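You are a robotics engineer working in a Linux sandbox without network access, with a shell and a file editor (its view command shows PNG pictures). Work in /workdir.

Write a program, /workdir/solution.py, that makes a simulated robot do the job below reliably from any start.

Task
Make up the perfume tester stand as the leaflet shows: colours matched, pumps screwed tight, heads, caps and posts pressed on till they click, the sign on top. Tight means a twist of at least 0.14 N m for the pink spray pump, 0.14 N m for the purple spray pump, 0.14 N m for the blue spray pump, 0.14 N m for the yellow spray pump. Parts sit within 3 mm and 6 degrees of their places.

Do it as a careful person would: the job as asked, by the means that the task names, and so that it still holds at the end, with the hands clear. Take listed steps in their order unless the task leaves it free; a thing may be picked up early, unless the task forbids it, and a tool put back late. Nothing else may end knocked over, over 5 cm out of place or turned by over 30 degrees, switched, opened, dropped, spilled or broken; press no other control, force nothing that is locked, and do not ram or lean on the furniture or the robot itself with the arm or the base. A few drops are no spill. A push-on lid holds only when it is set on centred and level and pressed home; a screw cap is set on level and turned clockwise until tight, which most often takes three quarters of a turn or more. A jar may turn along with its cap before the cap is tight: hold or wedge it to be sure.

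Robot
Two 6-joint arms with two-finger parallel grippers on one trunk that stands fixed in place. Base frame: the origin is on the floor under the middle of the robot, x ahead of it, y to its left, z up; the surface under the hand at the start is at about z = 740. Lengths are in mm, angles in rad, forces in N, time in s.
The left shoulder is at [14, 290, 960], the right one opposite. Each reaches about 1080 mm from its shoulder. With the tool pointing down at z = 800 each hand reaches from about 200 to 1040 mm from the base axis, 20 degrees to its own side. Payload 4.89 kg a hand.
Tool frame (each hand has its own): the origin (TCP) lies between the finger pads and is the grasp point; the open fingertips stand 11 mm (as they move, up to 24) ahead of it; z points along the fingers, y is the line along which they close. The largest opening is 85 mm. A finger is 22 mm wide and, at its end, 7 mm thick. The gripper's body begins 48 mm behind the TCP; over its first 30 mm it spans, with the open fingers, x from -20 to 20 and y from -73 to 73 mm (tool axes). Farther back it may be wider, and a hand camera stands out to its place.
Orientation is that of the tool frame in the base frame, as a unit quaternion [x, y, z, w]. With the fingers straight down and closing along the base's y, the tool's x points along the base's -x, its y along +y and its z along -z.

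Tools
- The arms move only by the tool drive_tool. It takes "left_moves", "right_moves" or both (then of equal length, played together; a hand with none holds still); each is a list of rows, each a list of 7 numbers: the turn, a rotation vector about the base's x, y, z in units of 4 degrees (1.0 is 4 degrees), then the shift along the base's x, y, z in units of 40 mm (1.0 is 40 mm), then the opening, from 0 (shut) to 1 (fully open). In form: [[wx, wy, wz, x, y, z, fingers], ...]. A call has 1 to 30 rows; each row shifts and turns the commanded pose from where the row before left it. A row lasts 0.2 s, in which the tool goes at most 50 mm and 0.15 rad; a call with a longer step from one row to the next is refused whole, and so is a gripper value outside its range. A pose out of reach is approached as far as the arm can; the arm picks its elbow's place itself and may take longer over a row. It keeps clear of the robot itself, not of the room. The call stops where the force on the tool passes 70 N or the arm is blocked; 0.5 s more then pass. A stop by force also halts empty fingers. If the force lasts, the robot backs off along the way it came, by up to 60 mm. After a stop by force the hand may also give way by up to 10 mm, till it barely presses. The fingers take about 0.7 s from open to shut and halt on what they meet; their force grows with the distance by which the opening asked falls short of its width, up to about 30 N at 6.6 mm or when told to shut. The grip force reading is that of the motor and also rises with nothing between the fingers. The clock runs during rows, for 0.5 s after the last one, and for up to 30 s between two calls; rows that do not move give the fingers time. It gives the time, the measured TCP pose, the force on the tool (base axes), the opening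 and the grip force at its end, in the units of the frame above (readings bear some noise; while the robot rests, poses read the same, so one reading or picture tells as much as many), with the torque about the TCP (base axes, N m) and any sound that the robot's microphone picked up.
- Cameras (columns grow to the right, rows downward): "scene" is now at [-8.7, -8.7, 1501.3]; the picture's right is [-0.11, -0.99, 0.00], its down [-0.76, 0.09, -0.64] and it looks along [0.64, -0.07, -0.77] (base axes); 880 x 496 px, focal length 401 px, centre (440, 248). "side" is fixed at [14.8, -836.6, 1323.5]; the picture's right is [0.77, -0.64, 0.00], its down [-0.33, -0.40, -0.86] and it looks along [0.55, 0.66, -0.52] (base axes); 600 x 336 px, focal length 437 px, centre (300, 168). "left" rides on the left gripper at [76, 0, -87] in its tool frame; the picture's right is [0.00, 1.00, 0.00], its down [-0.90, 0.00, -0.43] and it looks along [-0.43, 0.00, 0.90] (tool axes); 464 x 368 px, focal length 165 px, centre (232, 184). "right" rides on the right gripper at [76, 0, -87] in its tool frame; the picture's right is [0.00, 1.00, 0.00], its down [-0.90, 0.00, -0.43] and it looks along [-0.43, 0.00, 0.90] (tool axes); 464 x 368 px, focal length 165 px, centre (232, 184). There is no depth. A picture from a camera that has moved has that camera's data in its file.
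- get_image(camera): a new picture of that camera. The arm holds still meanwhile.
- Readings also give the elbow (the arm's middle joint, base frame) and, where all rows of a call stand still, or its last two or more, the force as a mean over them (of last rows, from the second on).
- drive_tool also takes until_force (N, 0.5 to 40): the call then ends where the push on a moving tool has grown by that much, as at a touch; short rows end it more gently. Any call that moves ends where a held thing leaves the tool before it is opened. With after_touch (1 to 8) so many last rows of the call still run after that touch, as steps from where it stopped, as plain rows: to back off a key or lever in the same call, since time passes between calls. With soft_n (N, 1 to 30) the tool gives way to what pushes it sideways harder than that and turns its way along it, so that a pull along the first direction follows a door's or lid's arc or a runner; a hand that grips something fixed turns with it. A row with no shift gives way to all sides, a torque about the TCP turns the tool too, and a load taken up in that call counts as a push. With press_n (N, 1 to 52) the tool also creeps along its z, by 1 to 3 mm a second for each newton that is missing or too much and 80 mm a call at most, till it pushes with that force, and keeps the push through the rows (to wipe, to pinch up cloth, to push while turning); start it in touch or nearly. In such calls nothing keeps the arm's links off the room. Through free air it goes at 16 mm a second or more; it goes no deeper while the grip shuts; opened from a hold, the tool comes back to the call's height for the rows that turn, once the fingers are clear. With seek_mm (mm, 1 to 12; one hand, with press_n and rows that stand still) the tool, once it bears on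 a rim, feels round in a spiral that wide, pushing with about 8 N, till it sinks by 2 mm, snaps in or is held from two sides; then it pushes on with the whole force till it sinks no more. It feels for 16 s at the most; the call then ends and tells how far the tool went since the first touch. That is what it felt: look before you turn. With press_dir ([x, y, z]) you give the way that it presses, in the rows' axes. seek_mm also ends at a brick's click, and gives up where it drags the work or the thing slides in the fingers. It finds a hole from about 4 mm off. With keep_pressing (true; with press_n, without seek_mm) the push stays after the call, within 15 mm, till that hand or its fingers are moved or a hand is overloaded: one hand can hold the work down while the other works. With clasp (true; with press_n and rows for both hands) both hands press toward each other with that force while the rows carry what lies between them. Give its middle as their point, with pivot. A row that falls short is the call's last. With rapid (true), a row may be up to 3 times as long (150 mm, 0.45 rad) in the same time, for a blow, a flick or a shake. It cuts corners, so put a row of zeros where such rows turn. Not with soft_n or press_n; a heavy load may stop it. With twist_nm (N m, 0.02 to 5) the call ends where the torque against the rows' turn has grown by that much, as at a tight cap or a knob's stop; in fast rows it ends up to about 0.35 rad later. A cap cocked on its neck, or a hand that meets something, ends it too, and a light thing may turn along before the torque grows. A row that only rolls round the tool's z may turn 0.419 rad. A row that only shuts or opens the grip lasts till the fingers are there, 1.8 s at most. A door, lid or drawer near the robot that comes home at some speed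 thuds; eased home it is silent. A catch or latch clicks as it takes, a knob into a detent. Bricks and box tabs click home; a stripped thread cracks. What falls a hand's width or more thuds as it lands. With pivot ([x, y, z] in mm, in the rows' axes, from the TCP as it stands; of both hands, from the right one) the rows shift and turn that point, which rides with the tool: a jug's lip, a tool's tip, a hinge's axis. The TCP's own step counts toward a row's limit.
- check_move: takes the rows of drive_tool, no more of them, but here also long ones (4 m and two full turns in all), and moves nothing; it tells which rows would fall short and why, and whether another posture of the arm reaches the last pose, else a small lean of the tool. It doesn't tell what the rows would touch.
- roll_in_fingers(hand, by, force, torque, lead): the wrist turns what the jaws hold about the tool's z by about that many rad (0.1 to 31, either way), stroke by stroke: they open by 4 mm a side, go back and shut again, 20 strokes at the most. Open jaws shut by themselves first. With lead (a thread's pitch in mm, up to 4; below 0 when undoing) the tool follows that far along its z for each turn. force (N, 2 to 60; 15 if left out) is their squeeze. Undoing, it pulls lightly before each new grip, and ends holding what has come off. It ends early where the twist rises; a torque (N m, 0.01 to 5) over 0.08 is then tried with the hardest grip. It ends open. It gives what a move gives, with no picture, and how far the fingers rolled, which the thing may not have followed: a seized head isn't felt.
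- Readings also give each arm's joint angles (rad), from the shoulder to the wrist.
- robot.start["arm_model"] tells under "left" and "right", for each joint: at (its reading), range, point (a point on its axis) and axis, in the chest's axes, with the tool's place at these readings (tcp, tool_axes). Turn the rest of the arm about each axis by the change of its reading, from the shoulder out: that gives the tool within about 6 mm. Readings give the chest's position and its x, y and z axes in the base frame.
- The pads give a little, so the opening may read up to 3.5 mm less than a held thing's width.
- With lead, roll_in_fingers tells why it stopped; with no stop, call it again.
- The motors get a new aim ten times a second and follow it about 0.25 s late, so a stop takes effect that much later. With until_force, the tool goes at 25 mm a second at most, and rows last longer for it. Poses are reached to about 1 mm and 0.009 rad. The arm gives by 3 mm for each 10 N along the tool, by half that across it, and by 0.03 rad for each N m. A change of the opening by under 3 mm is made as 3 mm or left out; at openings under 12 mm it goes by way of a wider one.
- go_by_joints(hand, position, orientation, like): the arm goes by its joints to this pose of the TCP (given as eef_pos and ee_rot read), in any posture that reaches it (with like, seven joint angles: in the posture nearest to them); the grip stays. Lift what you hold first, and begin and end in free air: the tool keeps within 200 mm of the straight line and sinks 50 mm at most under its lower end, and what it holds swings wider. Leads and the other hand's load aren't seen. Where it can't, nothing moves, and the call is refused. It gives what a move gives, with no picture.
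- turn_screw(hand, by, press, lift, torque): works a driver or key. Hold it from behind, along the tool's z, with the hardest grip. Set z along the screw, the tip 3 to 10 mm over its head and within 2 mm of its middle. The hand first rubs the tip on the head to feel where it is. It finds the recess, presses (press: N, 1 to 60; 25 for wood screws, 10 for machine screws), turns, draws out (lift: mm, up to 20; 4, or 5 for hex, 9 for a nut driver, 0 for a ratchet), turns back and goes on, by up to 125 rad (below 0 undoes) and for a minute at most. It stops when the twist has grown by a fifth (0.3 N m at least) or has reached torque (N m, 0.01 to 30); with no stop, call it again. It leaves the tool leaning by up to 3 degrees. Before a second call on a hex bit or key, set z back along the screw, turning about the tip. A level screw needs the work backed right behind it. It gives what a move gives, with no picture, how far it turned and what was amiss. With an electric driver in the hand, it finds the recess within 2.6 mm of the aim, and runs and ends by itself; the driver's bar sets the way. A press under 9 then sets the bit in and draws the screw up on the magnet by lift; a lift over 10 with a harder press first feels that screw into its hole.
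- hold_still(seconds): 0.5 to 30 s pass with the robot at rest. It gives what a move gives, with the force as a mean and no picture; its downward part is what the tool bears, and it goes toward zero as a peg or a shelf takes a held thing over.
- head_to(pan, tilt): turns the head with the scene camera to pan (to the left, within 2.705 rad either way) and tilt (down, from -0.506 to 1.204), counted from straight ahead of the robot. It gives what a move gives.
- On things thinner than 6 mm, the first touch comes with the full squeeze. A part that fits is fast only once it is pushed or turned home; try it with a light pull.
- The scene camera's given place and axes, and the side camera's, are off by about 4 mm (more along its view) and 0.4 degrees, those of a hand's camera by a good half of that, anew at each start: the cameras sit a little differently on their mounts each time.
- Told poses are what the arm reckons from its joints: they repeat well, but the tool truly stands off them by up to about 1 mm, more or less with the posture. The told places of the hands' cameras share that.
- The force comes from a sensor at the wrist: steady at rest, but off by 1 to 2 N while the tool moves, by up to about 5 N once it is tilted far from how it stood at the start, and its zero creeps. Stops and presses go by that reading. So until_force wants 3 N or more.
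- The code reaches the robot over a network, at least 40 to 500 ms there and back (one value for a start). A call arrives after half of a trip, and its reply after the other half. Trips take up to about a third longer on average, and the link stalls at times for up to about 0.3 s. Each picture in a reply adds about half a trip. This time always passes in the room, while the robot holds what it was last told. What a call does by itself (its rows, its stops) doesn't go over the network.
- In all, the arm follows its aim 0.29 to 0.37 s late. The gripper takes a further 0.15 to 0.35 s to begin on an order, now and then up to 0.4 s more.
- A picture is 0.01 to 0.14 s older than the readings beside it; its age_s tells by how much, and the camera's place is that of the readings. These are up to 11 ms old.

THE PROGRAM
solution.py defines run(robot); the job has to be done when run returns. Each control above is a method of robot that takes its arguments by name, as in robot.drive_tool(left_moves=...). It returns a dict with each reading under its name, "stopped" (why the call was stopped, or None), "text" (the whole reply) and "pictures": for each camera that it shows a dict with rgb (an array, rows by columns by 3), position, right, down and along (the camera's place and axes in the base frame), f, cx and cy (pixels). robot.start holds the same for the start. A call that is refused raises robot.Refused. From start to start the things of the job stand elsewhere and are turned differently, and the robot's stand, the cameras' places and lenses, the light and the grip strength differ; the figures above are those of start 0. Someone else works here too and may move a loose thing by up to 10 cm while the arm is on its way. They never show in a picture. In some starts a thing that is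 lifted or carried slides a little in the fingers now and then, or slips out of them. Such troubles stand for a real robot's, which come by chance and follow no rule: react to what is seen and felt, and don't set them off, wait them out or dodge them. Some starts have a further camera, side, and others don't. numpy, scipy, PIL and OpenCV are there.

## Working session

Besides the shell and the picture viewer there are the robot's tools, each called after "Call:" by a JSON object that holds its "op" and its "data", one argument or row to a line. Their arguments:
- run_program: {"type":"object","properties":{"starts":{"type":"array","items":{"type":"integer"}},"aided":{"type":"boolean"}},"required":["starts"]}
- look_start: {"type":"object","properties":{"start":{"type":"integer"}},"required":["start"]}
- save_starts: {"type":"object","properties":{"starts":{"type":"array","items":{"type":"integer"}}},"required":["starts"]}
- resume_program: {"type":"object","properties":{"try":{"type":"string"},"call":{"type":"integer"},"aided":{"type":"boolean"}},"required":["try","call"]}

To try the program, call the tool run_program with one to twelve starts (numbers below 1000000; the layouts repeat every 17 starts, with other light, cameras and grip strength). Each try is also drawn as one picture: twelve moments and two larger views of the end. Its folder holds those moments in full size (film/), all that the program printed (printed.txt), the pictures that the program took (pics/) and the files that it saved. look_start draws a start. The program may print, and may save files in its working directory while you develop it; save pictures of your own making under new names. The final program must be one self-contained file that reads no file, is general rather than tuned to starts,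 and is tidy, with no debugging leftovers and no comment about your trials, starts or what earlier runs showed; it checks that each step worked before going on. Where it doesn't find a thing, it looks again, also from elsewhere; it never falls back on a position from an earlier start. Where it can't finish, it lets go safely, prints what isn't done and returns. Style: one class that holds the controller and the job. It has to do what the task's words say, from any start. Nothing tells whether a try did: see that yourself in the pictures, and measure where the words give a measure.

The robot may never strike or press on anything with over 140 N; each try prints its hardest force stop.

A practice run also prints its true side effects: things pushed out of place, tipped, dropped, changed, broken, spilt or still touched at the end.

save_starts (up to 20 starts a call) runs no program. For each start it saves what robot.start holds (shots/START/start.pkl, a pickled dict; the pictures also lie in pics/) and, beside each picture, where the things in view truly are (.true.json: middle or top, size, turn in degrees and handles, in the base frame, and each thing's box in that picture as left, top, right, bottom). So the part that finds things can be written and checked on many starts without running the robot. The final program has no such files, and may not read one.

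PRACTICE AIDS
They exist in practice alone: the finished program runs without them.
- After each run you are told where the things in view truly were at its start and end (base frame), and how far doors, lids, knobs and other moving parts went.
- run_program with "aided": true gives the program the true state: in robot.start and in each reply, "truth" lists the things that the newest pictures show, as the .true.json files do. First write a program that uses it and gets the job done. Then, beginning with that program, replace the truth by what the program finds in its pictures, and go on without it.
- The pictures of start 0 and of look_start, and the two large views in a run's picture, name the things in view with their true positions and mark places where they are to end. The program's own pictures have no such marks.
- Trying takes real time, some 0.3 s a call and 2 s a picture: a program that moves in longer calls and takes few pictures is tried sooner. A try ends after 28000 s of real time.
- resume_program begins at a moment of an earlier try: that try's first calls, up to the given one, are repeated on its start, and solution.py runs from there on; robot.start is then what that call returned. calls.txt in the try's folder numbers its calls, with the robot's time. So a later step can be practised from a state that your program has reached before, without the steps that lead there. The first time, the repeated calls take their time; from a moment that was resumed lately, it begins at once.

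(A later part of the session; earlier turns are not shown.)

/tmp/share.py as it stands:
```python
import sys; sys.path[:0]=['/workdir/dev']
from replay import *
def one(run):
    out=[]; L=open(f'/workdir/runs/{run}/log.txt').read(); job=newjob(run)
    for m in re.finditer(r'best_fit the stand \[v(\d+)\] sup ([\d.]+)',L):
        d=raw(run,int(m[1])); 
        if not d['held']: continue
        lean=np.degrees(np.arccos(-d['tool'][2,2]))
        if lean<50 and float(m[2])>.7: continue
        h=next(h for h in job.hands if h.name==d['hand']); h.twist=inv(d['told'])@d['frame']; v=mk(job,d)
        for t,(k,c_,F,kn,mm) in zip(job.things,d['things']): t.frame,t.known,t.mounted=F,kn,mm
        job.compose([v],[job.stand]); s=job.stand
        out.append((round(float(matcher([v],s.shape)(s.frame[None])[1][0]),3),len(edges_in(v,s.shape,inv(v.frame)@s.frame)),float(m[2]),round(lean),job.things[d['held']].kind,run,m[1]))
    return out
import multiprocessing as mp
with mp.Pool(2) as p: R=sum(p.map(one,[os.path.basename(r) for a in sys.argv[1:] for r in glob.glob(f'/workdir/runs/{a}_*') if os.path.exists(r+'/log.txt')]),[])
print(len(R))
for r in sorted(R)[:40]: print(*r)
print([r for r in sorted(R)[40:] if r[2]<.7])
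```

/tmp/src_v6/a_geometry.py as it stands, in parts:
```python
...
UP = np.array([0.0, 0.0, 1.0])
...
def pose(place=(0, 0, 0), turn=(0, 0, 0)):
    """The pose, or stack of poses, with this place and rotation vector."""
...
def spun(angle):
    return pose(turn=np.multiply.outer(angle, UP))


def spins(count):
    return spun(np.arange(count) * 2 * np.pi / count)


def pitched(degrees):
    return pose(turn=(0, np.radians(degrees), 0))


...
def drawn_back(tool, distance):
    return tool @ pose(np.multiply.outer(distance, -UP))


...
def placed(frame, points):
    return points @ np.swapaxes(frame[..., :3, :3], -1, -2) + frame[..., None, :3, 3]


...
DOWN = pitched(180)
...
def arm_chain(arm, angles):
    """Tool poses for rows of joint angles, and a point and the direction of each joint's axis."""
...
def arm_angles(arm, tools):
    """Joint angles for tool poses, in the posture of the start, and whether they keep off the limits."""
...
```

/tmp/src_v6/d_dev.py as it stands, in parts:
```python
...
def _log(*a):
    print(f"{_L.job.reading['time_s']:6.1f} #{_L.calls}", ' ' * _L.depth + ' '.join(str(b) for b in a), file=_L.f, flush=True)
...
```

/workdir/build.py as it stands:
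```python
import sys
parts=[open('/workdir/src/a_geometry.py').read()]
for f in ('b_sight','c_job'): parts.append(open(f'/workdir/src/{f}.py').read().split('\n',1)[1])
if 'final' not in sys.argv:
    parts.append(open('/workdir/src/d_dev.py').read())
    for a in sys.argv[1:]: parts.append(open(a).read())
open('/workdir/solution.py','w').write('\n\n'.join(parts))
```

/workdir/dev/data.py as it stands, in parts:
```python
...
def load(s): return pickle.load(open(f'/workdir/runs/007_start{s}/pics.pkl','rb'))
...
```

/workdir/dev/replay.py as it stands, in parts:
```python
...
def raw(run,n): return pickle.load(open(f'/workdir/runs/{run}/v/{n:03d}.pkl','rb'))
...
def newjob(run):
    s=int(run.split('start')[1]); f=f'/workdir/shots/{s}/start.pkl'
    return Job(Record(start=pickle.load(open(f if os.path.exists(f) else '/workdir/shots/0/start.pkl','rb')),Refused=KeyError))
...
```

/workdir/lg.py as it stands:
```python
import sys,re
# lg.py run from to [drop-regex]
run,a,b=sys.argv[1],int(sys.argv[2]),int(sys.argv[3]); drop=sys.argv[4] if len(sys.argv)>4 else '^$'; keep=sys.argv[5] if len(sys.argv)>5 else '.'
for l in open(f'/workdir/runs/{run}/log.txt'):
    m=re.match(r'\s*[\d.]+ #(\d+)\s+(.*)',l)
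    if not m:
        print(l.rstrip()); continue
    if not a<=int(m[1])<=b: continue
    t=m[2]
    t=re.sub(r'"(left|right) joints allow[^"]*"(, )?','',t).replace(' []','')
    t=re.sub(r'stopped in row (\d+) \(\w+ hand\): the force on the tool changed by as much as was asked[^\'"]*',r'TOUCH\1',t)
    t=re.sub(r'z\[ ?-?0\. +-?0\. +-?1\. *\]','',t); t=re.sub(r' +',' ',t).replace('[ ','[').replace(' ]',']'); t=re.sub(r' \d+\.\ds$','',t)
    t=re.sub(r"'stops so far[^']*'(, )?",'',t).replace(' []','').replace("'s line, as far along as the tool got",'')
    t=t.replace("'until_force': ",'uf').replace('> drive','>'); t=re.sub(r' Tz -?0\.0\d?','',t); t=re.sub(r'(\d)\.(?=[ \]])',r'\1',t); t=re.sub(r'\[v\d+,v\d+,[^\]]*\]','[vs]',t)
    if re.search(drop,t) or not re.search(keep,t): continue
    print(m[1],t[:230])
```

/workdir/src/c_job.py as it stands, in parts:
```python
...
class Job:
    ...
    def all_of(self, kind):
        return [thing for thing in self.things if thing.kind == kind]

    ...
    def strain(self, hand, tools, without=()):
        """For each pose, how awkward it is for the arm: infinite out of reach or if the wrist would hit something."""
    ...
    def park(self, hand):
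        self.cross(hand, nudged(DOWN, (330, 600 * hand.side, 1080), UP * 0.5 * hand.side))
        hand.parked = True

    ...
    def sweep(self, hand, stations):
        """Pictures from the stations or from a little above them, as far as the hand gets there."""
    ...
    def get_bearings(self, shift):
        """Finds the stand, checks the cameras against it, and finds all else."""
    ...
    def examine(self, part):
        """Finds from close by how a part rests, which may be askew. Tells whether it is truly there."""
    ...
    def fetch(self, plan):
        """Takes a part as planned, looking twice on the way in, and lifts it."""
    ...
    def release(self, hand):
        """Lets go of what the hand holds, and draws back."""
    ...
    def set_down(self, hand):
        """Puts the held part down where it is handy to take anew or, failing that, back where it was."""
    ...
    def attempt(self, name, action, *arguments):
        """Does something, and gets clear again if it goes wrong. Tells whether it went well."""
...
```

```bash
cd /workdir && grep -E "advance (yellow|blue) head" runs/023_start186/log.txt | cut -c1-170;  a=$(grep "wrong way" runs/023_start186/log.txt | tail -1 | sed 's/.*#\([0-9]*\).*/\1/'); python lg.py 023_start186 $((a-8)) $((a+45)) 'look|below|sight_seat|best_fit the stand' | cut -c1-190; cat dev/crop.py
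```

```text
1115.6 #325 advance blue head plan(blue head right cost=3.6 w=15.8 lean=-0 at=[ 833.94 -505.74  767.35]z[-0. -0. -1.]y-108.6)
1153.3 #340 advance blue head None
1202.9 #359 advance yellow head plan(yellow head right cost=3.8 w=15.8 lean=-0 at=[ 763.93 -148.04  767.35]z[ 0.  0. -1.]y71.6)
1239.1 #373 advance yellow head None
1450.0 #460 advance blue head plan(blue head left cost=14.4 w=15.8 lean=15 at=[596.99 -19.33 801.07]z[ 0.18  0.23 -0.96]y-139.1)
1536.0 #505 advance blue head plan(blue head left cost=8.7 w=15.8 lean=-0 at=[644.4   37.83 881.87]z[-0.  0. -1.]y-19.2)
1543.6 #508 advance blue head None
1783.5 #600 advance yellow head plan(yellow head right cost=27.0 w=15.8 lean=-60 at=[578.94 -35.65 798.7 ]z[ 0.12  0.54 -0.83]y-101.4)
1840.8 #626 advance yellow head None
1884.3 #634 advance yellow head plan(yellow head right cost=19.9 w=15.8 lean=-75 at=[ 650.32 -179.68  767.96]z[-0.22  0.14 -0.97]y-31.5)
1901.8 #637 advance yellow head plan(yellow head right cost=21.9 w=15.8 lean=-75 at=[ 663.55 -175.01  767.96]z[-0.24 -0.09 -0.97]y20.6)
1975.8 #672 advance yellow head None
2082.4 #726 advance blue head None
2114.0 #727 advance blue head None
2159.2 #733 advance blue head None
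2200.4 #751 advance blue head None
2240.6 #757 advance blue head None
2287.8 #775 advance blue head None
2319.8 #776 advance blue head None
2351.5 #777 advance blue head None
2383.1 #778 advance blue head None
2422.2 #784 advance blue head None
2470.9 #803 advance blue head None
617 > r 8 {uf4} [552.5, 38.4, 878.2] F [0.2, 2.2, 0.5] Tz -0.24 w 15.7 35.3
618 > r 11 {uf4} [552.2, 38.2, 871.6] F [-0.3, 2.4, 1.0] Tz -0.3 w 15.7 35.7 ["TOUCH10"]
618 lower right [573.26 42.59 848]y10.6 -> 6.23
619 > r 3 [552.4, 38.2, 871.5] F [-1.9, 2.0, 7.7] Tz -0.28 w 15.7 35.6
620 > r 3 [552.1, 38.4, 871.4] F [-2.2, 2.0, 14.0] Tz -0.23 w 15.7 35.7
621 > r 3 [552.4, 38.8, 871.0] F [-1.8, 2.9, 18.9] Tz -0.29 w 15.7 36.0
622 > r 3 [552.2, 38.9, 870.7] F [0.2, 2.3, 23.5] Tz -0.27 w 15.7 35.8
623 > r 3 [553.5, 39.0, 866.2] F [1.3, 2.0, 22.8] Tz -0.21 w 15.7 35.8
624 > r 3 [553.1, 39.0, 865.1] F [3.5, 2.0, 28.1] Tz -0.21 w 15.7 35.9
625 > r 1 [552.5, 38.3, 866.2] F [0.2, 3.2, 4.0] Tz -0.29 w 15.7 36.0
625 push right 7.23 30 -> False
625 !! insert RuntimeError('it may be the wrong way up')
625 !! advance RuntimeError('it may be the wrong way up')
625 recover 
626 > r 3 [552.5, 38.2, 866.1] F [0.0, 3.0, 4.1] Tz -0.26 w 15.7 36.1
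626 advance yellow head None
626 set_down right
627 > r 30 [650.6, -182.0, 791.7] F [-0.2, 1.6, 0.3] Tz -0.16 w 15.1 35.7
628 > r 8 [643.2, -174.7, 827.4] F [-0.2, 1.8, 0.8] Tz -0.15 w 15.1 36.2
629 best_fit yellow head [v160] sup 0.27 col 0.48 d[-0.11 0.06 0.02] r[0 0.01 -0]
630 > r 1 {uf4} [643.4, -174.3, 817.0] F [0.2, 1.3, 0.6] Tz -0.12 w 15.1 35.7
631 > r 8 {uf4} [642.6, -174.6, 777.9] F [0.0, 1.7, 0.6] Tz -0.13 w 15.1 36.0
632 > r 15 {uf4} [642.4, -174.4, 775.5] F [-0.1, 2.0, 1.0] Tz -0.15 w 15.1 36.2 ["TOUCH5"]
632 release right
633 > r 2 [642.4, -174.4, 775.5] F [0.3, 1.8, 0.9] Tz -0.15 w 23.9 0.0
634 > r 5 [622.6, -162.4, 814.8] F [0.0, 1.8, 0.5] Tz -0.14 w 23.9 0.1
634 advance yellow head plan(yellow head right cost=19.9 w=15.8 lean=-75 at=[650.32 -179.68 767.96]z[-0.22 0.14 -0.97]y-31.5)
634 fetch plan(yellow head right cost=19.9 w=15.8 lean=-75 at=[650.32 -179.68 767.96]z[-0.22 0.14 -0.97]y-31.5)
635 > r 29 [673.0, -192.7, 864.5] F [-0.8, 0.8, 0.0] w 23.9 0.0
636 best_fit yellow head [v161] sup 0.67 col 0.80 d[5.42 -9.14 -0] r[-0 -0 52.08]
636 sight yellow head right -> False
636 !! fetch RuntimeError('it has moved')
636 !! advance RuntimeError('it has moved')
636 recover 
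636 release right
637 > r 4 [682.0, -198.9, 908.1] F [0.0, 0.7, -0.4] w 23.9 0.0
637 advance yellow head plan(yellow head right cost=21.9 w=15.8 lean=-75 at=[663.55 -175.01 767.96]z[-0.24 -0.09 -0.97]y20.6)
637 fetch plan(yellow head right cost=21.9 w=15.8 lean=-75 at=[663.55 -175.01 767.96]z[-0.24 -0.09 -0.97]y20.6)
638 > r 10 [687.9, -165.8, 864.3] F [0.0, 0.7, 0.7] w 23.9 0.0
639 best_fit yellow head [v162] sup 0.59 col 0.78 d[0.21 0.8 -0] r[0 -0 -0.01]
639 sight yellow head right -> True
640 > r 2 {uf5} [685.9, -166.0, 854.8] F [-0.5, 1.0, 0.4] w 23.9 0.1
641 > r 14 {uf5} [671.8, -172.0, 796.2] F [0.1, 0.8, 0.8] w 23.9 0.1
642 best_fit yellow head [v163] sup 0.43 col 0.78 d[0.47 0.06 -0] r[0 -0 -0.47]
642 sight yellow head right -> True
643 > r 2 {uf5} [670.3, -171.9, 792.0] F [-0.2, 0.6, 0.5] w 23.9 0.0
644 > r 6 {uf5} [666.1, -173.2, 772.2] F [0.2, 0.6, 0.5] w 23.9 0.0
645 > r 4 {uf5} [663.5, -174.5, 767.9] F [-0.5, 0.6, 1.0] w 23.9 0.0
646 > r 2 [663.5, -174.4, 768.0] F [-0.3, 0.3, 1.1] w 15.7 35.4
647 best_fit yellow head [v164] sup 0.32 col 0.83 d[0.12 0.03 -0.03] r[0 -0 0]
648 > r 3 [664.2, -174.6, 797.3] F [-0.3, 0.9, -0.1] w 15.7 36.0
648 insert right [572.69 43.07 848]y25.6
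649 > r 30 [560.5, 24.2, 922.5] F [0.2, 2.6, -0.1] Tz -0.25 w 15.7 36.2
650 > r 3 [555.3, 33.3, 922.0] F [-0.3, 2.7, 0.0] Tz -0.29 w 15.7 35.9
651 best_fit yellow head [v165] sup 0.35 col 0.57 d[0.05 0.01 -0.25] r[-0 0 -0]
652 > r 2 [554.2, 31.9, 912.4] F [-0.9, 3.0, 0.0] Tz -0.36 w 15.7 35.9
653 best_fit yellow head [v166] sup 0.37 col 0.66 d[0.05 0.03 -0.23] r[-0 0 0]
654 > r 3 {uf4} [555.3, 32.8, 908.2] F [-0.5, 2.5, -0.6] Tz -0.27 w 15.7 35.6
655 > r 9 {uf4} [555.2, 32.6, 880.3] F [-0.3, 2.8, 0.2] Tz -0.29 w 15.7 35.5
656 > r 11 {uf4} [555.2, 32.4, 873.4] F [-0.3, 2.2, 0.3] Tz -0.22 w 15.7 35.5 ["TOUCH9"]
656 lower right [573.03 42.16 848.01]y25.8 -> 6.41
657 > r 3 [555.3, 32.4, 873.4] F [-0.1, 2.5, 7.6] Tz -0.27 w 15.7 36.2
658 > r 3 [555.1, 32.3, 873.2] F [0.3, 2.5, 14.3] Tz -0.25 w 15.7 35.8
659 > r 3 [554.2, 31.9, 871.8] F [-1.8, 0.7, 17.7] Tz -0.27 w 15.7 35.3
660 > r 3 [554.3, 31.5, 868.4] F [-0.7, 1.0, 15.5] Tz -0.38 w 15.1 35.6
661 > r 3 [554.4, 31.7, 867.2] F [0.1, -0.5, 22.0] Tz -0.34 w 15.1 35.8
662 > r 3 [554.4, 31.4, 866.7] F [0.5, -1.9, 26.8] Tz -0.26 w 15.1 35.5
663 > r 1 [554.8, 32.6, 867.3] F [0.5, 1.8, 3.8] Tz -0.26 w 15.1 35.7
663 push right 7.41 30 -> False
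663 release right
664 > r 2 [554.9, 32.4, 866.5] F [-0.4, 2.5, 0.1] Tz -0.27 w 23.9 0.0 ['heard: thud']
665 > r 5 [515.9, 14.4, 878.4] F [0.0, 3.1, 0.0] Tz -0.32 w 23.9 0.0 ['heard: thud, thud']
665 press yellow head
665 from_above yellow head 16.10 0
666 > r 15 [573.8, 42.9, 938.2] F [0.0, 0.5, 0.5] w 0.0 28.2
667 best_fit yellow head [v167] sup 0.74 col 0.00 d[-3 0.82 1.98] r[1.48 1.97 0]
667 inspect yellow head True h 1.98
668 > r 3 [573.7, 41.9, 919.8] F [-0.4, 1.0, 0.8] w 0.0 28.0
669 > r 5 {uf5} [574.3, 41.7, 898.2] F [-0.5, 0.6, 0.8] w 0.0 28.2
670 > r 16 {uf5} [573.9, 42.1, 880.9] F [-0.4, 0.4, 0.3] w 0.0 28.2
670 lose yellow head
670 !! press RuntimeError("it isn't on its seat")
670 !! advance RuntimeError("it isn't on its seat")
670 recover 
670 release right
import sys; sys.path[:0]=['/workdir/dev']
from chk import *
# crop.py run x,y,z zoom size cols n n n ...
run=sys.argv[1]; p=np.array([[float(a) for a in sys.argv[2].split(',')]]); zoom,size,cols=map(int,sys.argv[3:6]); ims=[]
for n in sys.argv[6:]:
    d=raw(run,int(n)); rgb=cv2.imdecode(d['png'],1); q=placed(inv(d['frame']),p)[0]; c=q[:2]/q[2]*d['focal']+d['centre']
    M=np.array([[zoom,0,size/2-zoom*c[0]],[0,zoom,size/2-zoom*c[1]]]); im=cv2.warpAffine(rgb[...,::-1].copy(),M,(size,size),flags=cv2.INTER_CUBIC)
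    cv2.putText(im,n,(3,14),0,.5,(0,255,255),1); ims.append(im)
mont(ims,'/workdir/view/a.png',cols)
```

```bash
cd /workdir && python - <<'E'
import cv2,numpy as np
R='runs/023_start185/v/'
ims=[cv2.imread(R+f'{n:03d}.jpg') for n in (62,63,64,66)]
ims=[i[130:620,150:780] for i in ims]
cv2.imwrite('view/a.png',np.vstack([np.hstack(ims[:2]),np.hstack(ims[2:])]))
E
grep -E "search yellow pump|measure yellow pump" runs/023_start185/log.txt | cut -c1-220 | head; python lg.py 023_start185 530 562 | cut -c1-200
```

```text
 104.1 #52  search yellow pump [v1,v2,v3,v4,v5,v6..15] inf -> [[ 718.2  -325.56  754.59]z[ 1.   -0.01  0.  ]y-0.4,0.57]  0.4s
 104.1 #52  search yellow pump [v1,v2,v3,v4,v5,v6..15] inf -> [[ 409.8  -236.64  754.59]z[ 0.98 -0.2   0.  ]y-11.8,0.23]  0.4s
 725.7 #247    search yellow pump [v71,v72,v73,v74] inf -> [[ 827.26 -382.04  754.57]z[0.17 0.98 0.06]y80.1,0.81]  0.1s
530 > l 13 {uf5} [505.6, 220.9, 796.6] F [0.1, 1.4, 0.4] w 24.0 0.2
531 look 156
531 best_fit pink head [v156] sup 0.56 col 0.85 d[0.01 0.14 -0] r[0 0 0.46]
531 sight pink head left -> True
532 > l 3 {uf5} [506.1, 220.1, 791.9] F [0.1, 1.3, 0.4] w 24.0 0.1
533 > l 6 {uf5} [507.7, 214.9, 772.3] F [0.5, 1.3, 0.7] w 24.0 0.0
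534 > l 4 {uf5} [508.1, 213.9, 766.9] F [0.7, 1.0, 0.6] w 24.0 0.0
535 > l 2 [508.1, 213.9, 766.9] F [0.7, 1.0, 0.6] w 15.2 36.6
536 look 157
536 best_fit pink head [v157] sup 0.48 col 0.89 d[-0.03 0.46 -0.04] r[0.01 -0 0]
537 > l 3 [507.5, 214.0, 797.5] F [0.6, 1.0, 0.0] w 15.2 36.6
537 insert left [600.37 40.72 848]y-48.1
538 > l 30 [587.5, 55.7, 914.2] F [-0.4, 0.8, 1.5] w 15.2 36.7
539 > l 2 [587.6, 55.6, 914.2] F [-0.4, 0.8, 1.5] w 15.2 36.4
540 look 158
540 best_fit pink head [v158] sup 0.39 col 0.78 d[-0.02 -0.17 -0.29] r[0 -0 -0]
540 best_fit the stand [v158] sup 0.89 col 0.29 d[-5.55 -1.53 -0] r[-0 0 0.07]
540 below pink pump sup 0.18
540 lose pink pump
540 !! insert RuntimeError("the pump isn't there")
540 !! advance RuntimeError("the pump isn't there")
540 recover 
541 > l 3 [587.6, 55.6, 914.2] F [-0.7, 0.9, 1.4] w 15.2 36.6
541 advance pink pump None
541 set_down left
542 > l 30 [528.1, 301.8, 881.5] F [0.3, 1.5, 0.1] w 15.2 36.6
543 > l 5 [528.1, 301.8, 827.5] F [0.4, 1.5, 0.8] w 15.2 36.6
544 look 159
544 best_fit pink head [v159] sup 0.61 col 0.89 d[-0.02 0.09 -0.02] r[-0 -0.01 -0]
545 > l 2 {uf4} [528.1, 301.8, 817.4] F [0.2, 1.5, 0.8] w 15.2 36.2
546 > l 9 {uf4} [528.2, 301.6, 776.8] F [0.3, 1.5, 0.3] w 15.2 37.0
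547 > l 15 {uf4} [528.1, 302.1, 766.8] F [0.3, 1.4, 0.9] w 15.2 37.0 ["TOUCH10"]
547 release left
548 > l 2 [528.1, 302.1, 766.8] F [0.1, 1.4, 0.2] w 24.4 0.1
549 > l 5 [520.1, 310.6, 810.4] F [0.3, 1.3, 0.0] w 24.4 0.2
549 advance pink pump None
549 locate pink pump
550 > l 30 [629.7, 145.7, 929.6] F [0.1, 1.0, 0.1] w 85.2 0.1
551 > l 9 [656.5, 104.6, 960.2] F [0.4, 1.1, 0.1] w 85.2 0.0
552 > l 2 [658.4, 102.7, 959.3] F [0.2, 1.3, 0.0] w 85.2 0.1
553 look 160
554 > l 15 [531.4, 102.7, 959.2] F [0.6, 0.7, 0.5] w 85.2 0.1
555 look 161
556 > l 15 [531.2, -24.1, 959.5] F [0.2, 1.5, 0.3] w 85.2 0.1
557 look 162
558 > l 15 [658.5, -24.3, 959.4] F [0.0, 0.9, 0.2] w 85.2 0.1
559 look 163
559 spot_fallen pink pump [vs]
559 best_fit pink pump [vs] sup 0.30 col -0.09 d[0.05 -0.12 -0.58] r[0 -0 0]
559 search pink pump [vs] inf -> [[660.89 -337.16 804]y-90.0,0.10]
559 search pink pump [vs] inf -> [[660.89 -337.16 804]y-90.0,0.10]
559 search pink pump [vs] inf -> [[660.89 -337.16 804]y-90.0,0.10]
560 > l 21 [500.6, 400.2, 990.0] F [0.6, 1.1, 0.3] w 85.2 0.1
561 look 164
562 > l 8 [680.2, 400.6, 989.9] F [0.1, 1.1, -0.1] w 85.2 0.0
```

View /workdir/view/a.png

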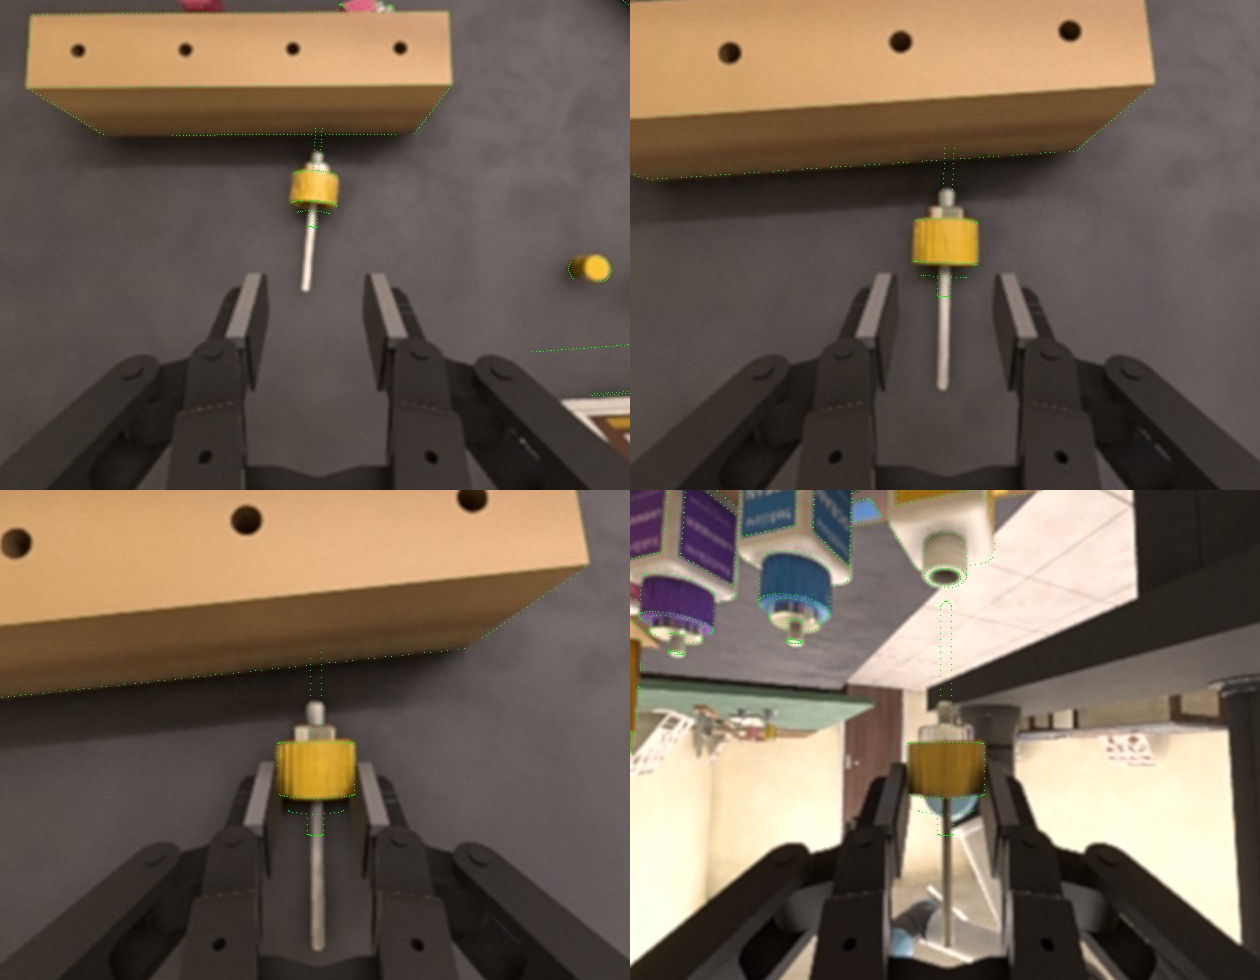

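```bash
cd /workdir && export OMP_NUM_THREADS=1 OPENBLAS_NUM_THREADS=1 && cp runs/023_start185/v/158.jpg view/b.jpg; sed -i 's/if lean<50 and float(m\[2\])>.7: continue/if lean<50: continue/; s/best_fit the stand \\\[v(\\d+)\\\] sup (\[\\d.\]+)/best_fit the stand \\[v(\\d+)\\] sup ([\\d.]+) col \\S+ d\\[([^\\]]*)\\]/; s/,run,m\[1\]))/,run,m[1],round(float(norm(np.array(m[3].split(),float))),1)))/; s/for r in sorted(R)\[:40\]: print(\*r)/for r in sorted(R,key=lambda r:-r[-1])[:16]: print(*r)/' /tmp/share.py; sed -i '$d' /tmp/share.py; echo 'print(np.percentile([r[1] for r in R],[0,10,25,50,75,100]))' >> /tmp/share.py; python /tmp/share.py 015 017 020 021 022 023; python - <<'E'
import pickle
d=pickle.load(open('/workdir/runs/023_start185/v/158.pkl','rb'))
for t in d['truth'][:4]: print(t)
E
```

```text
175
0.071 92 0.89 75 head 023_start185 158 5.8
0.051 113 0.61 75 head 023_start185 199 5.7
0.264 405 0.83 60 pump 023_start186 47 2.8
0.475 805 0.84 60 pump 017_start29 50 2.1
0.195 372 0.82 60 pump 020_start127 161 2.0
0.161 224 0.88 60 pump 021_start173 48 1.9
0.267 416 0.89 60 pump 017_start50 47 1.8
0.323 540 0.83 60 pump 017_start39 71 1.8
0.052 52 0.95 75 head 023_start185 205 1.7
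0.225 311 0.7 75 head 023_start186 166 1.7
0.111 208 0.88 60 pump 023_start186 54 1.6
0.058 159 0.77 75 head 023_start186 146 1.6
0.478 624 0.87 60 pump 020_start127 146 1.4
0.062 132 0.84 75 head 021_start176 135 1.3
0.17 247 0.79 75 head 023_start186 165 1.3
0.174 281 0.77 60 pump 017_start36 80 1.2
[  0.   79.4 148.5 239.  336.  827. ]
{'name': 'tester stand', 'centre': [537.0, -47.0, 755.0], 'size': [290.0, 132.0, 30.0], 'yaw': -138.0, 'tilt': 0, 'foot_top_z': [740.0, 770.0]}
{'name': 'pink perfume bottle', 'centre': [600.0, 40.0, 790.0], 'size': [36.0, 36.0, 85.0], 'yaw': 133.0, 'tilt': 0, 'foot_top_z': [748.0, 833.0]}
{'name': 'purple perfume bottle', 'centre': [548.0, -6.0, 790.0], 'size': [36.0, 36.0, 85.0], 'yaw': 44.0, 'tilt': 0, 'foot_top_z': [748.0, 833.0]}
{'name': 'blue perfume bottle', 'centre': [495.0, -53.0, 790.0], 'size': [36.0, 36.0, 85.0], 'yaw': 134.0, 'tilt': 0, 'foot_top_z': [748.0, 833.0]}
```

View /workdir/view/b.jpg

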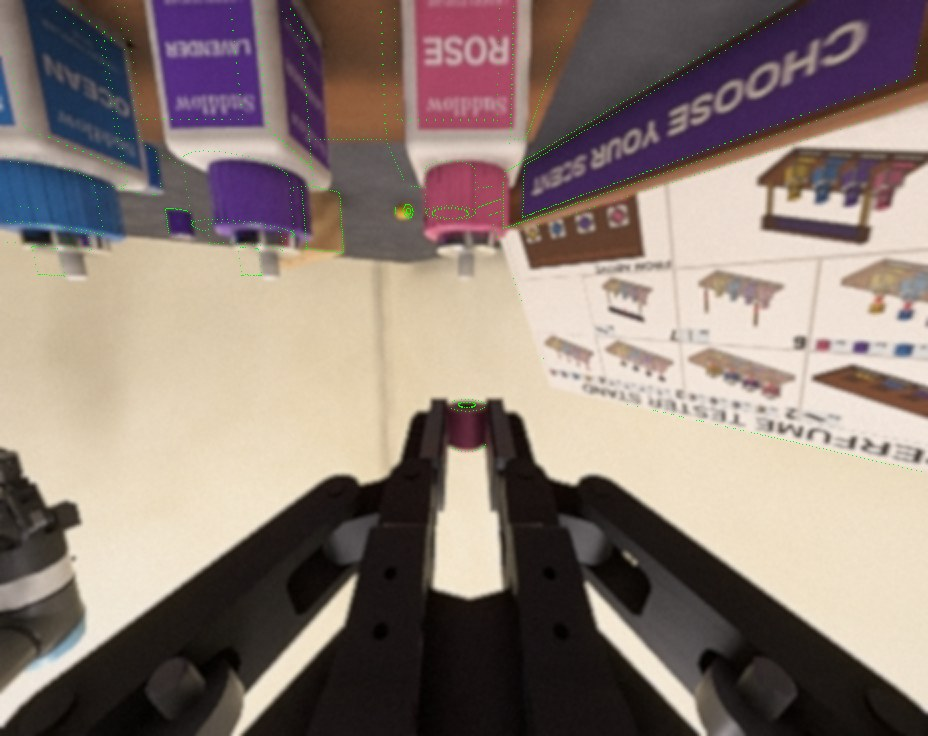

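```bash
cd /workdir && export OMP_NUM_THREADS=1 OPENBLAS_NUM_THREADS=1 && grep -l "meet the robot" runs/*/log.txt; grep -h -m1 -B3 "meet the robot" runs/021_start179/log.txt | cut -c1-250; cat > /tmp/cr.py <<'E'
import sys; sys.path[:0]=['/workdir/dev']
from replay import *
np.set_printoptions(precision=2,suppress=True,linewidth=200)
run='023_start185'; job=newjob(run); d=raw(run,217); h=job.hands[0]
for t,(k,c_,F,kn,mm) in zip(job.things,d['things']): t.frame,t.known,t.mounted=F,kn,mm
h.aim=d['tool']; W=[]
job.drive=lambda hand,*T,**k: W.extend(T); job.tool=lambda hand: W[-1]
job.park(h); W=np.array(W[:-1]); A,ok=arm_angles(h.arm,W); J=arm_chain(h.arm,A)[1]; S=job.strain(h,W)
print(h.arm.points,h.arm.limits)
for w,a,o,j,s in zip(W,A,ok,J,S): print(w[:3,3].round(),w[:3,2],a,o,j[3].round(),j[4].round(),s.round(1))
E
python /tmp/cr.py
```

```text
runs/015_start13/log.txt
runs/021_start179/log.txt
runs/023_start185/log.txt
1400.0 #479   push left 7.50 30 -> True  0.0s
1400.0 #479   release left
1400.0 #480    > drive l 2  [452.2, -1.7, 868.8] F [0.7, -1.2, 4.3] Tz 0.1 w 23.9 0.1 ["left joints allow a turn about the tool's z of: [2.967, -2.967]"]
1401.5 #481    > drive l 5  [438.9, 5.0, 872.6] F [1.6, -1.0, 3.9] Tz 0.03 w 23.9 0.1 ["left hand out of reach, approached as far as the arm can: row 2 (row 2: the arm would meet the robot's body; short by 7.0 mm and 0.0 rad)", "left joints allow a t
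[[ 60.  420.    0. ]
 [ 13.4 290.1   0. ]
 [154.4 378.7 412.4]
 [499.5 255.  273.6]
 [456.6 135.5 273.6]
 [550.8 101.8 173.5]] [[-2.97  2.97]
 [-1.66  1.95]
 [ 0.03  2.86]
 [-1.15  4.76]
 [-2.97  2.97]
 [-3.05  3.05]]
[456.  -6. 920.] [ 0.64 -0.72 -0.26] [ 0.41  0.72  2.39  4.39  1.15 -0.12] True [325. 296. 887.] [274. 180. 887.] 0.0
[448.  31. 920.] [ 0.7  -0.64 -0.33] [ 0.39  0.65  2.49  4.35  1.24 -0.12] True [295. 316. 907.] [247. 199. 907.] 0.0
[440.  69. 920.] [ 0.74 -0.54 -0.41] [ 0.36  0.56  2.59  4.29  1.32 -0.12] False [268. 334. 928.] [223. 215. 927.] inf
[432. 107. 920.] [ 0.76 -0.45 -0.48] [ 0.32  0.46  2.66  4.19  1.39 -0.1 ] False [243. 351. 948.] [203. 231. 948.] inf
[424. 145. 928.] [ 0.76 -0.35 -0.54] [ 0.28  0.3   2.73  4.02  1.44 -0.09] False [221. 367. 976.] [187. 245. 976.] inf
[416. 183. 941.] [ 0.75 -0.26 -0.61] [ 0.21  0.07  2.77  3.75  1.48 -0.09] False [ 202.  382. 1010.] [ 175.  258. 1009.] inf
[409. 221. 953.] [ 0.72 -0.17 -0.67] [ 0.13 -0.18  2.78  3.43  1.49 -0.1 ] False [ 184.  397. 1042.] [ 167.  271. 1042.] inf
[401. 259. 966.] [ 0.68 -0.09 -0.73] [ 0.03 -0.42  2.76  3.09  1.5  -0.12] False [ 167.  410. 1075.] [ 164.  283. 1075.] inf
[393. 297. 979.] [ 0.62 -0.02 -0.78] [-0.09 -0.61  2.72  2.77  1.49 -0.15] False [ 152.  422. 1107.] [ 164.  295. 1107.] inf
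[385. 335. 991.] [ 0.55  0.03 -0.83] [-0.23 -0.74  2.66  2.5   1.47 -0.21] False [ 141.  432. 1138.] [ 170.  308. 1138.] inf
[ 377.  373. 1004.] [ 0.48  0.07 -0.88] [-0.37 -0.81  2.6   2.28  1.46 -0.27] False [ 133.  441. 1169.] [ 180.  323. 1169.] inf
[ 369.  410. 1017.] [ 0.4   0.1  -0.91] [-0.51 -0.82  2.52  2.11  1.46 -0.34] True [ 131.  452. 1198.] [ 194.  341. 1198.] 0.0
[ 361.  448. 1029.] [ 0.31  0.11 -0.94] [-0.64 -0.8   2.45  1.97  1.47 -0.4 ] True [ 134.  467. 1226.] [ 210.  365. 1226.] 0.0
[ 354.  486. 1042.] [ 0.23  0.1  -0.97] [-0.76 -0.74  2.37  1.86  1.49 -0.45] True [ 141.  487. 1253.] [ 228.  394. 1253.] 0.0
[ 346.  524. 1055.] [ 0.15  0.08 -0.99] [-0.86 -0.67  2.28  1.77  1.52 -0.49] True [ 150.  513. 1278.] [ 246.  429. 1277.] 0.0
[ 338.  562. 1067.] [ 0.07  0.05 -1.  ] [-0.94 -0.58  2.19  1.69  1.54 -0.51] True [ 160.  545. 1301.] [ 262.  470. 1301.] 0.0
[ 330.  600. 1080.] [ 0.  0. -1.] [-1.01 -0.48  2.09  1.61  1.57 -0.51] True [ 169.  582. 1322.] [ 277.  515. 1322.] 0.0
```

```bash
cd /workdir && export OMP_NUM_THREADS=1 OPENBLAS_NUM_THREADS=1 && grep -h "meet the robot" runs/021_start179/log.txt runs/015_start13/log.txt | cut -c1-260; grep -E "#4(6|7|8)[0-9] +look" runs/021_start179/log.txt; cat > /tmp/cr.py <<'E'
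import sys; sys.path[:0]=['/workdir/dev']
from replay import *
np.set_printoptions(precision=2,suppress=True,linewidth=200)
run='021_start179'; job=newjob(run); h=job.hands[0]
L=open(f'/workdir/runs/{run}/log.txt').read().split('#481')[0]; n=int(re.findall(r'look (\d+)',L)[-1]); T=raw(run,n)['tool'].copy()
T[:3,3]=(452.2,-1.7,868.8); W=drawn_back(T,np.array([0,15,45,100.])); A,ok=arm_angles(h.arm,W); J=arm_chain(h.arm,A)[1]; S=job.strain(h,W)
for w,a,o,j,s in zip(W,A,ok,J,S): print(w[:3,3].round(),w[:3,2],a,o,j[2].round(),j[3].round(),j[4].round(),j[5].round(),drawn_back(w,242)[:3,3].round(),s.round(1))
E
python /tmp/cr.py
```

```text
1401.5 #481    > drive l 5  [438.9, 5.0, 872.6] F [1.6, -1.0, 3.9] Tz 0.03 w 23.9 0.1 ["left hand out of reach, approached as far as the arm can: row 2 (row 2: the arm would meet the robot's body; short by 7.0 mm and 0.0 rad)", "left joints allow a turn about 
1402.6 #482   > drive l 4  [438.9, 5.0, 872.4] F [1.1, -0.8, 4.0] Tz 0.04 w 23.9 0.0 ["left hand out of reach, approached as far as the arm can: row 1 (row 1: the arm would meet the robot's body; short by 15.0 mm and 0.0 rad)", "left joints allow a turn about 
1403.5 #483   > drive l 5  [438.9, 5.0, 872.4] F [1.3, -1.1, 4.1] Tz 0.06 w 23.9 0.0 ["left hand out of reach, approached as far as the arm can: row 1 (row 1: the arm would meet the robot's body; short by 11.0 mm and 0.0 rad)", "left joints allow a turn about 
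 717.3 #267    > drive r 16 {'until_force': 4} [397.7, -141.3, 885.2] F [0.6, 1.4, 0.7] Tz -0.16 w 28.8 40.5 ["right hand out of reach, approached as far as the arm can: row 9 (row 9: the arm would meet the robot's body; short by 4.0 mm and 0.0 rad)", "right j
 726.0 #274    > drive r 17 {'until_force': 4} [398.0, -140.8, 886.2] F [0.6, 1.4, 0.7] Tz -0.09 w 28.8 40.3 ["right hand out of reach, approached as far as the arm can: row 9 (row 9: the arm would meet the robot's body; short by 3.0 mm and 0.0 rad)", "right j
1369.1 #460    look 134
1375.6 #465   look 135
1384.0 #468   look 136
1385.7 #470   look 137
1410.8 #486    look 138
[452.  -2. 869.] [ 0.87 -0.42 -0.27] [0.68 0.88 2.29 4.47 1.79 0.07] True [ 311.  208. 1229.] [301. 216. 837.] [221. 117. 837.] [329.  58. 907.] [242. 100. 934.] 0.3
[439.   5. 873.] [ 0.87 -0.42 -0.27] [0.69 0.87 2.33 4.49 1.8  0.07] True [ 307.  207. 1233.] [289. 222. 842.] [208. 124. 841.] [316.  64. 911.] [229. 106. 938.] 0.0
[413.  17. 881.] [ 0.87 -0.42 -0.27] [0.71 0.85 2.4  4.54 1.82 0.08] True [ 298.  205. 1239.] [265. 233. 850.] [182. 137. 850.] [290.  77. 919.] [203. 119. 946.] 0.0
[366.  40. 896.] [ 0.87 -0.42 -0.27] [0.77 0.82 2.52 4.63 1.87 0.09] True [ 280.  198. 1248.] [223. 253. 864.] [135. 162. 864.] [242. 100. 934.] [156. 142. 960.] 0.0
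```

```bash
cd /workdir && export OMP_NUM_THREADS=1 OPENBLAS_NUM_THREADS=1 && cat > dev/endexp.py <<'E'
def _ends(self, part, tag):
    middle, axis = placed(part.frame, part.shape.middle)[0], part.frame[:3, 2]
    stations = pose(middle + UP * 50) @ spun(np.arctan2(axis[1], axis[0])) @ spins(2) @ pitched(150)
    V = self.sweep(self.hands[int(middle[1] < -50)], stations)
    _log('ENDS', tag, part.name, [v.n for v in V], part.frame.ravel().tolist())
def _one(self, part):
    _ends(self, part, 'up')
    sp = Job.spare_places
    def lying(p):
        return np.array([f for _ in range(2) for f in sp(self, p) if abs(f[2, 2]) < .5][:16])
    self.spare_places = lying
    plan = self.plan([(part, part.frame)], False)
    if not plan: return
    self.fetch(plan); self.plan = lambda *a: None
    try: self.set_down(plan.hand)
    finally: del self.plan
    before = part.frame.copy()
    if self.examine(part):
        wrong = part.frame[:3, 2] @ before[:3, 2] < 0
        if wrong: part.frame = part.frame @ pose(2 * part.shape.middle[0]) @ DOWN
        _ends(self, part, f'wrong={wrong} dot={part.frame[:3, 2] @ before[:3, 2]:.2f}')
def _run(self):
    self.get_bearings(0)
    for part in self.all_of('head') + self.all_of('cap'):
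        if part.known: self.attempt(part.name, _one, self, part)
        for h in self.hands:
            if h.held: self.release(h)
Job.run = _run
E
python build.py dev/endexp.py && python -c "import solution"
```

```text
(no output)
```

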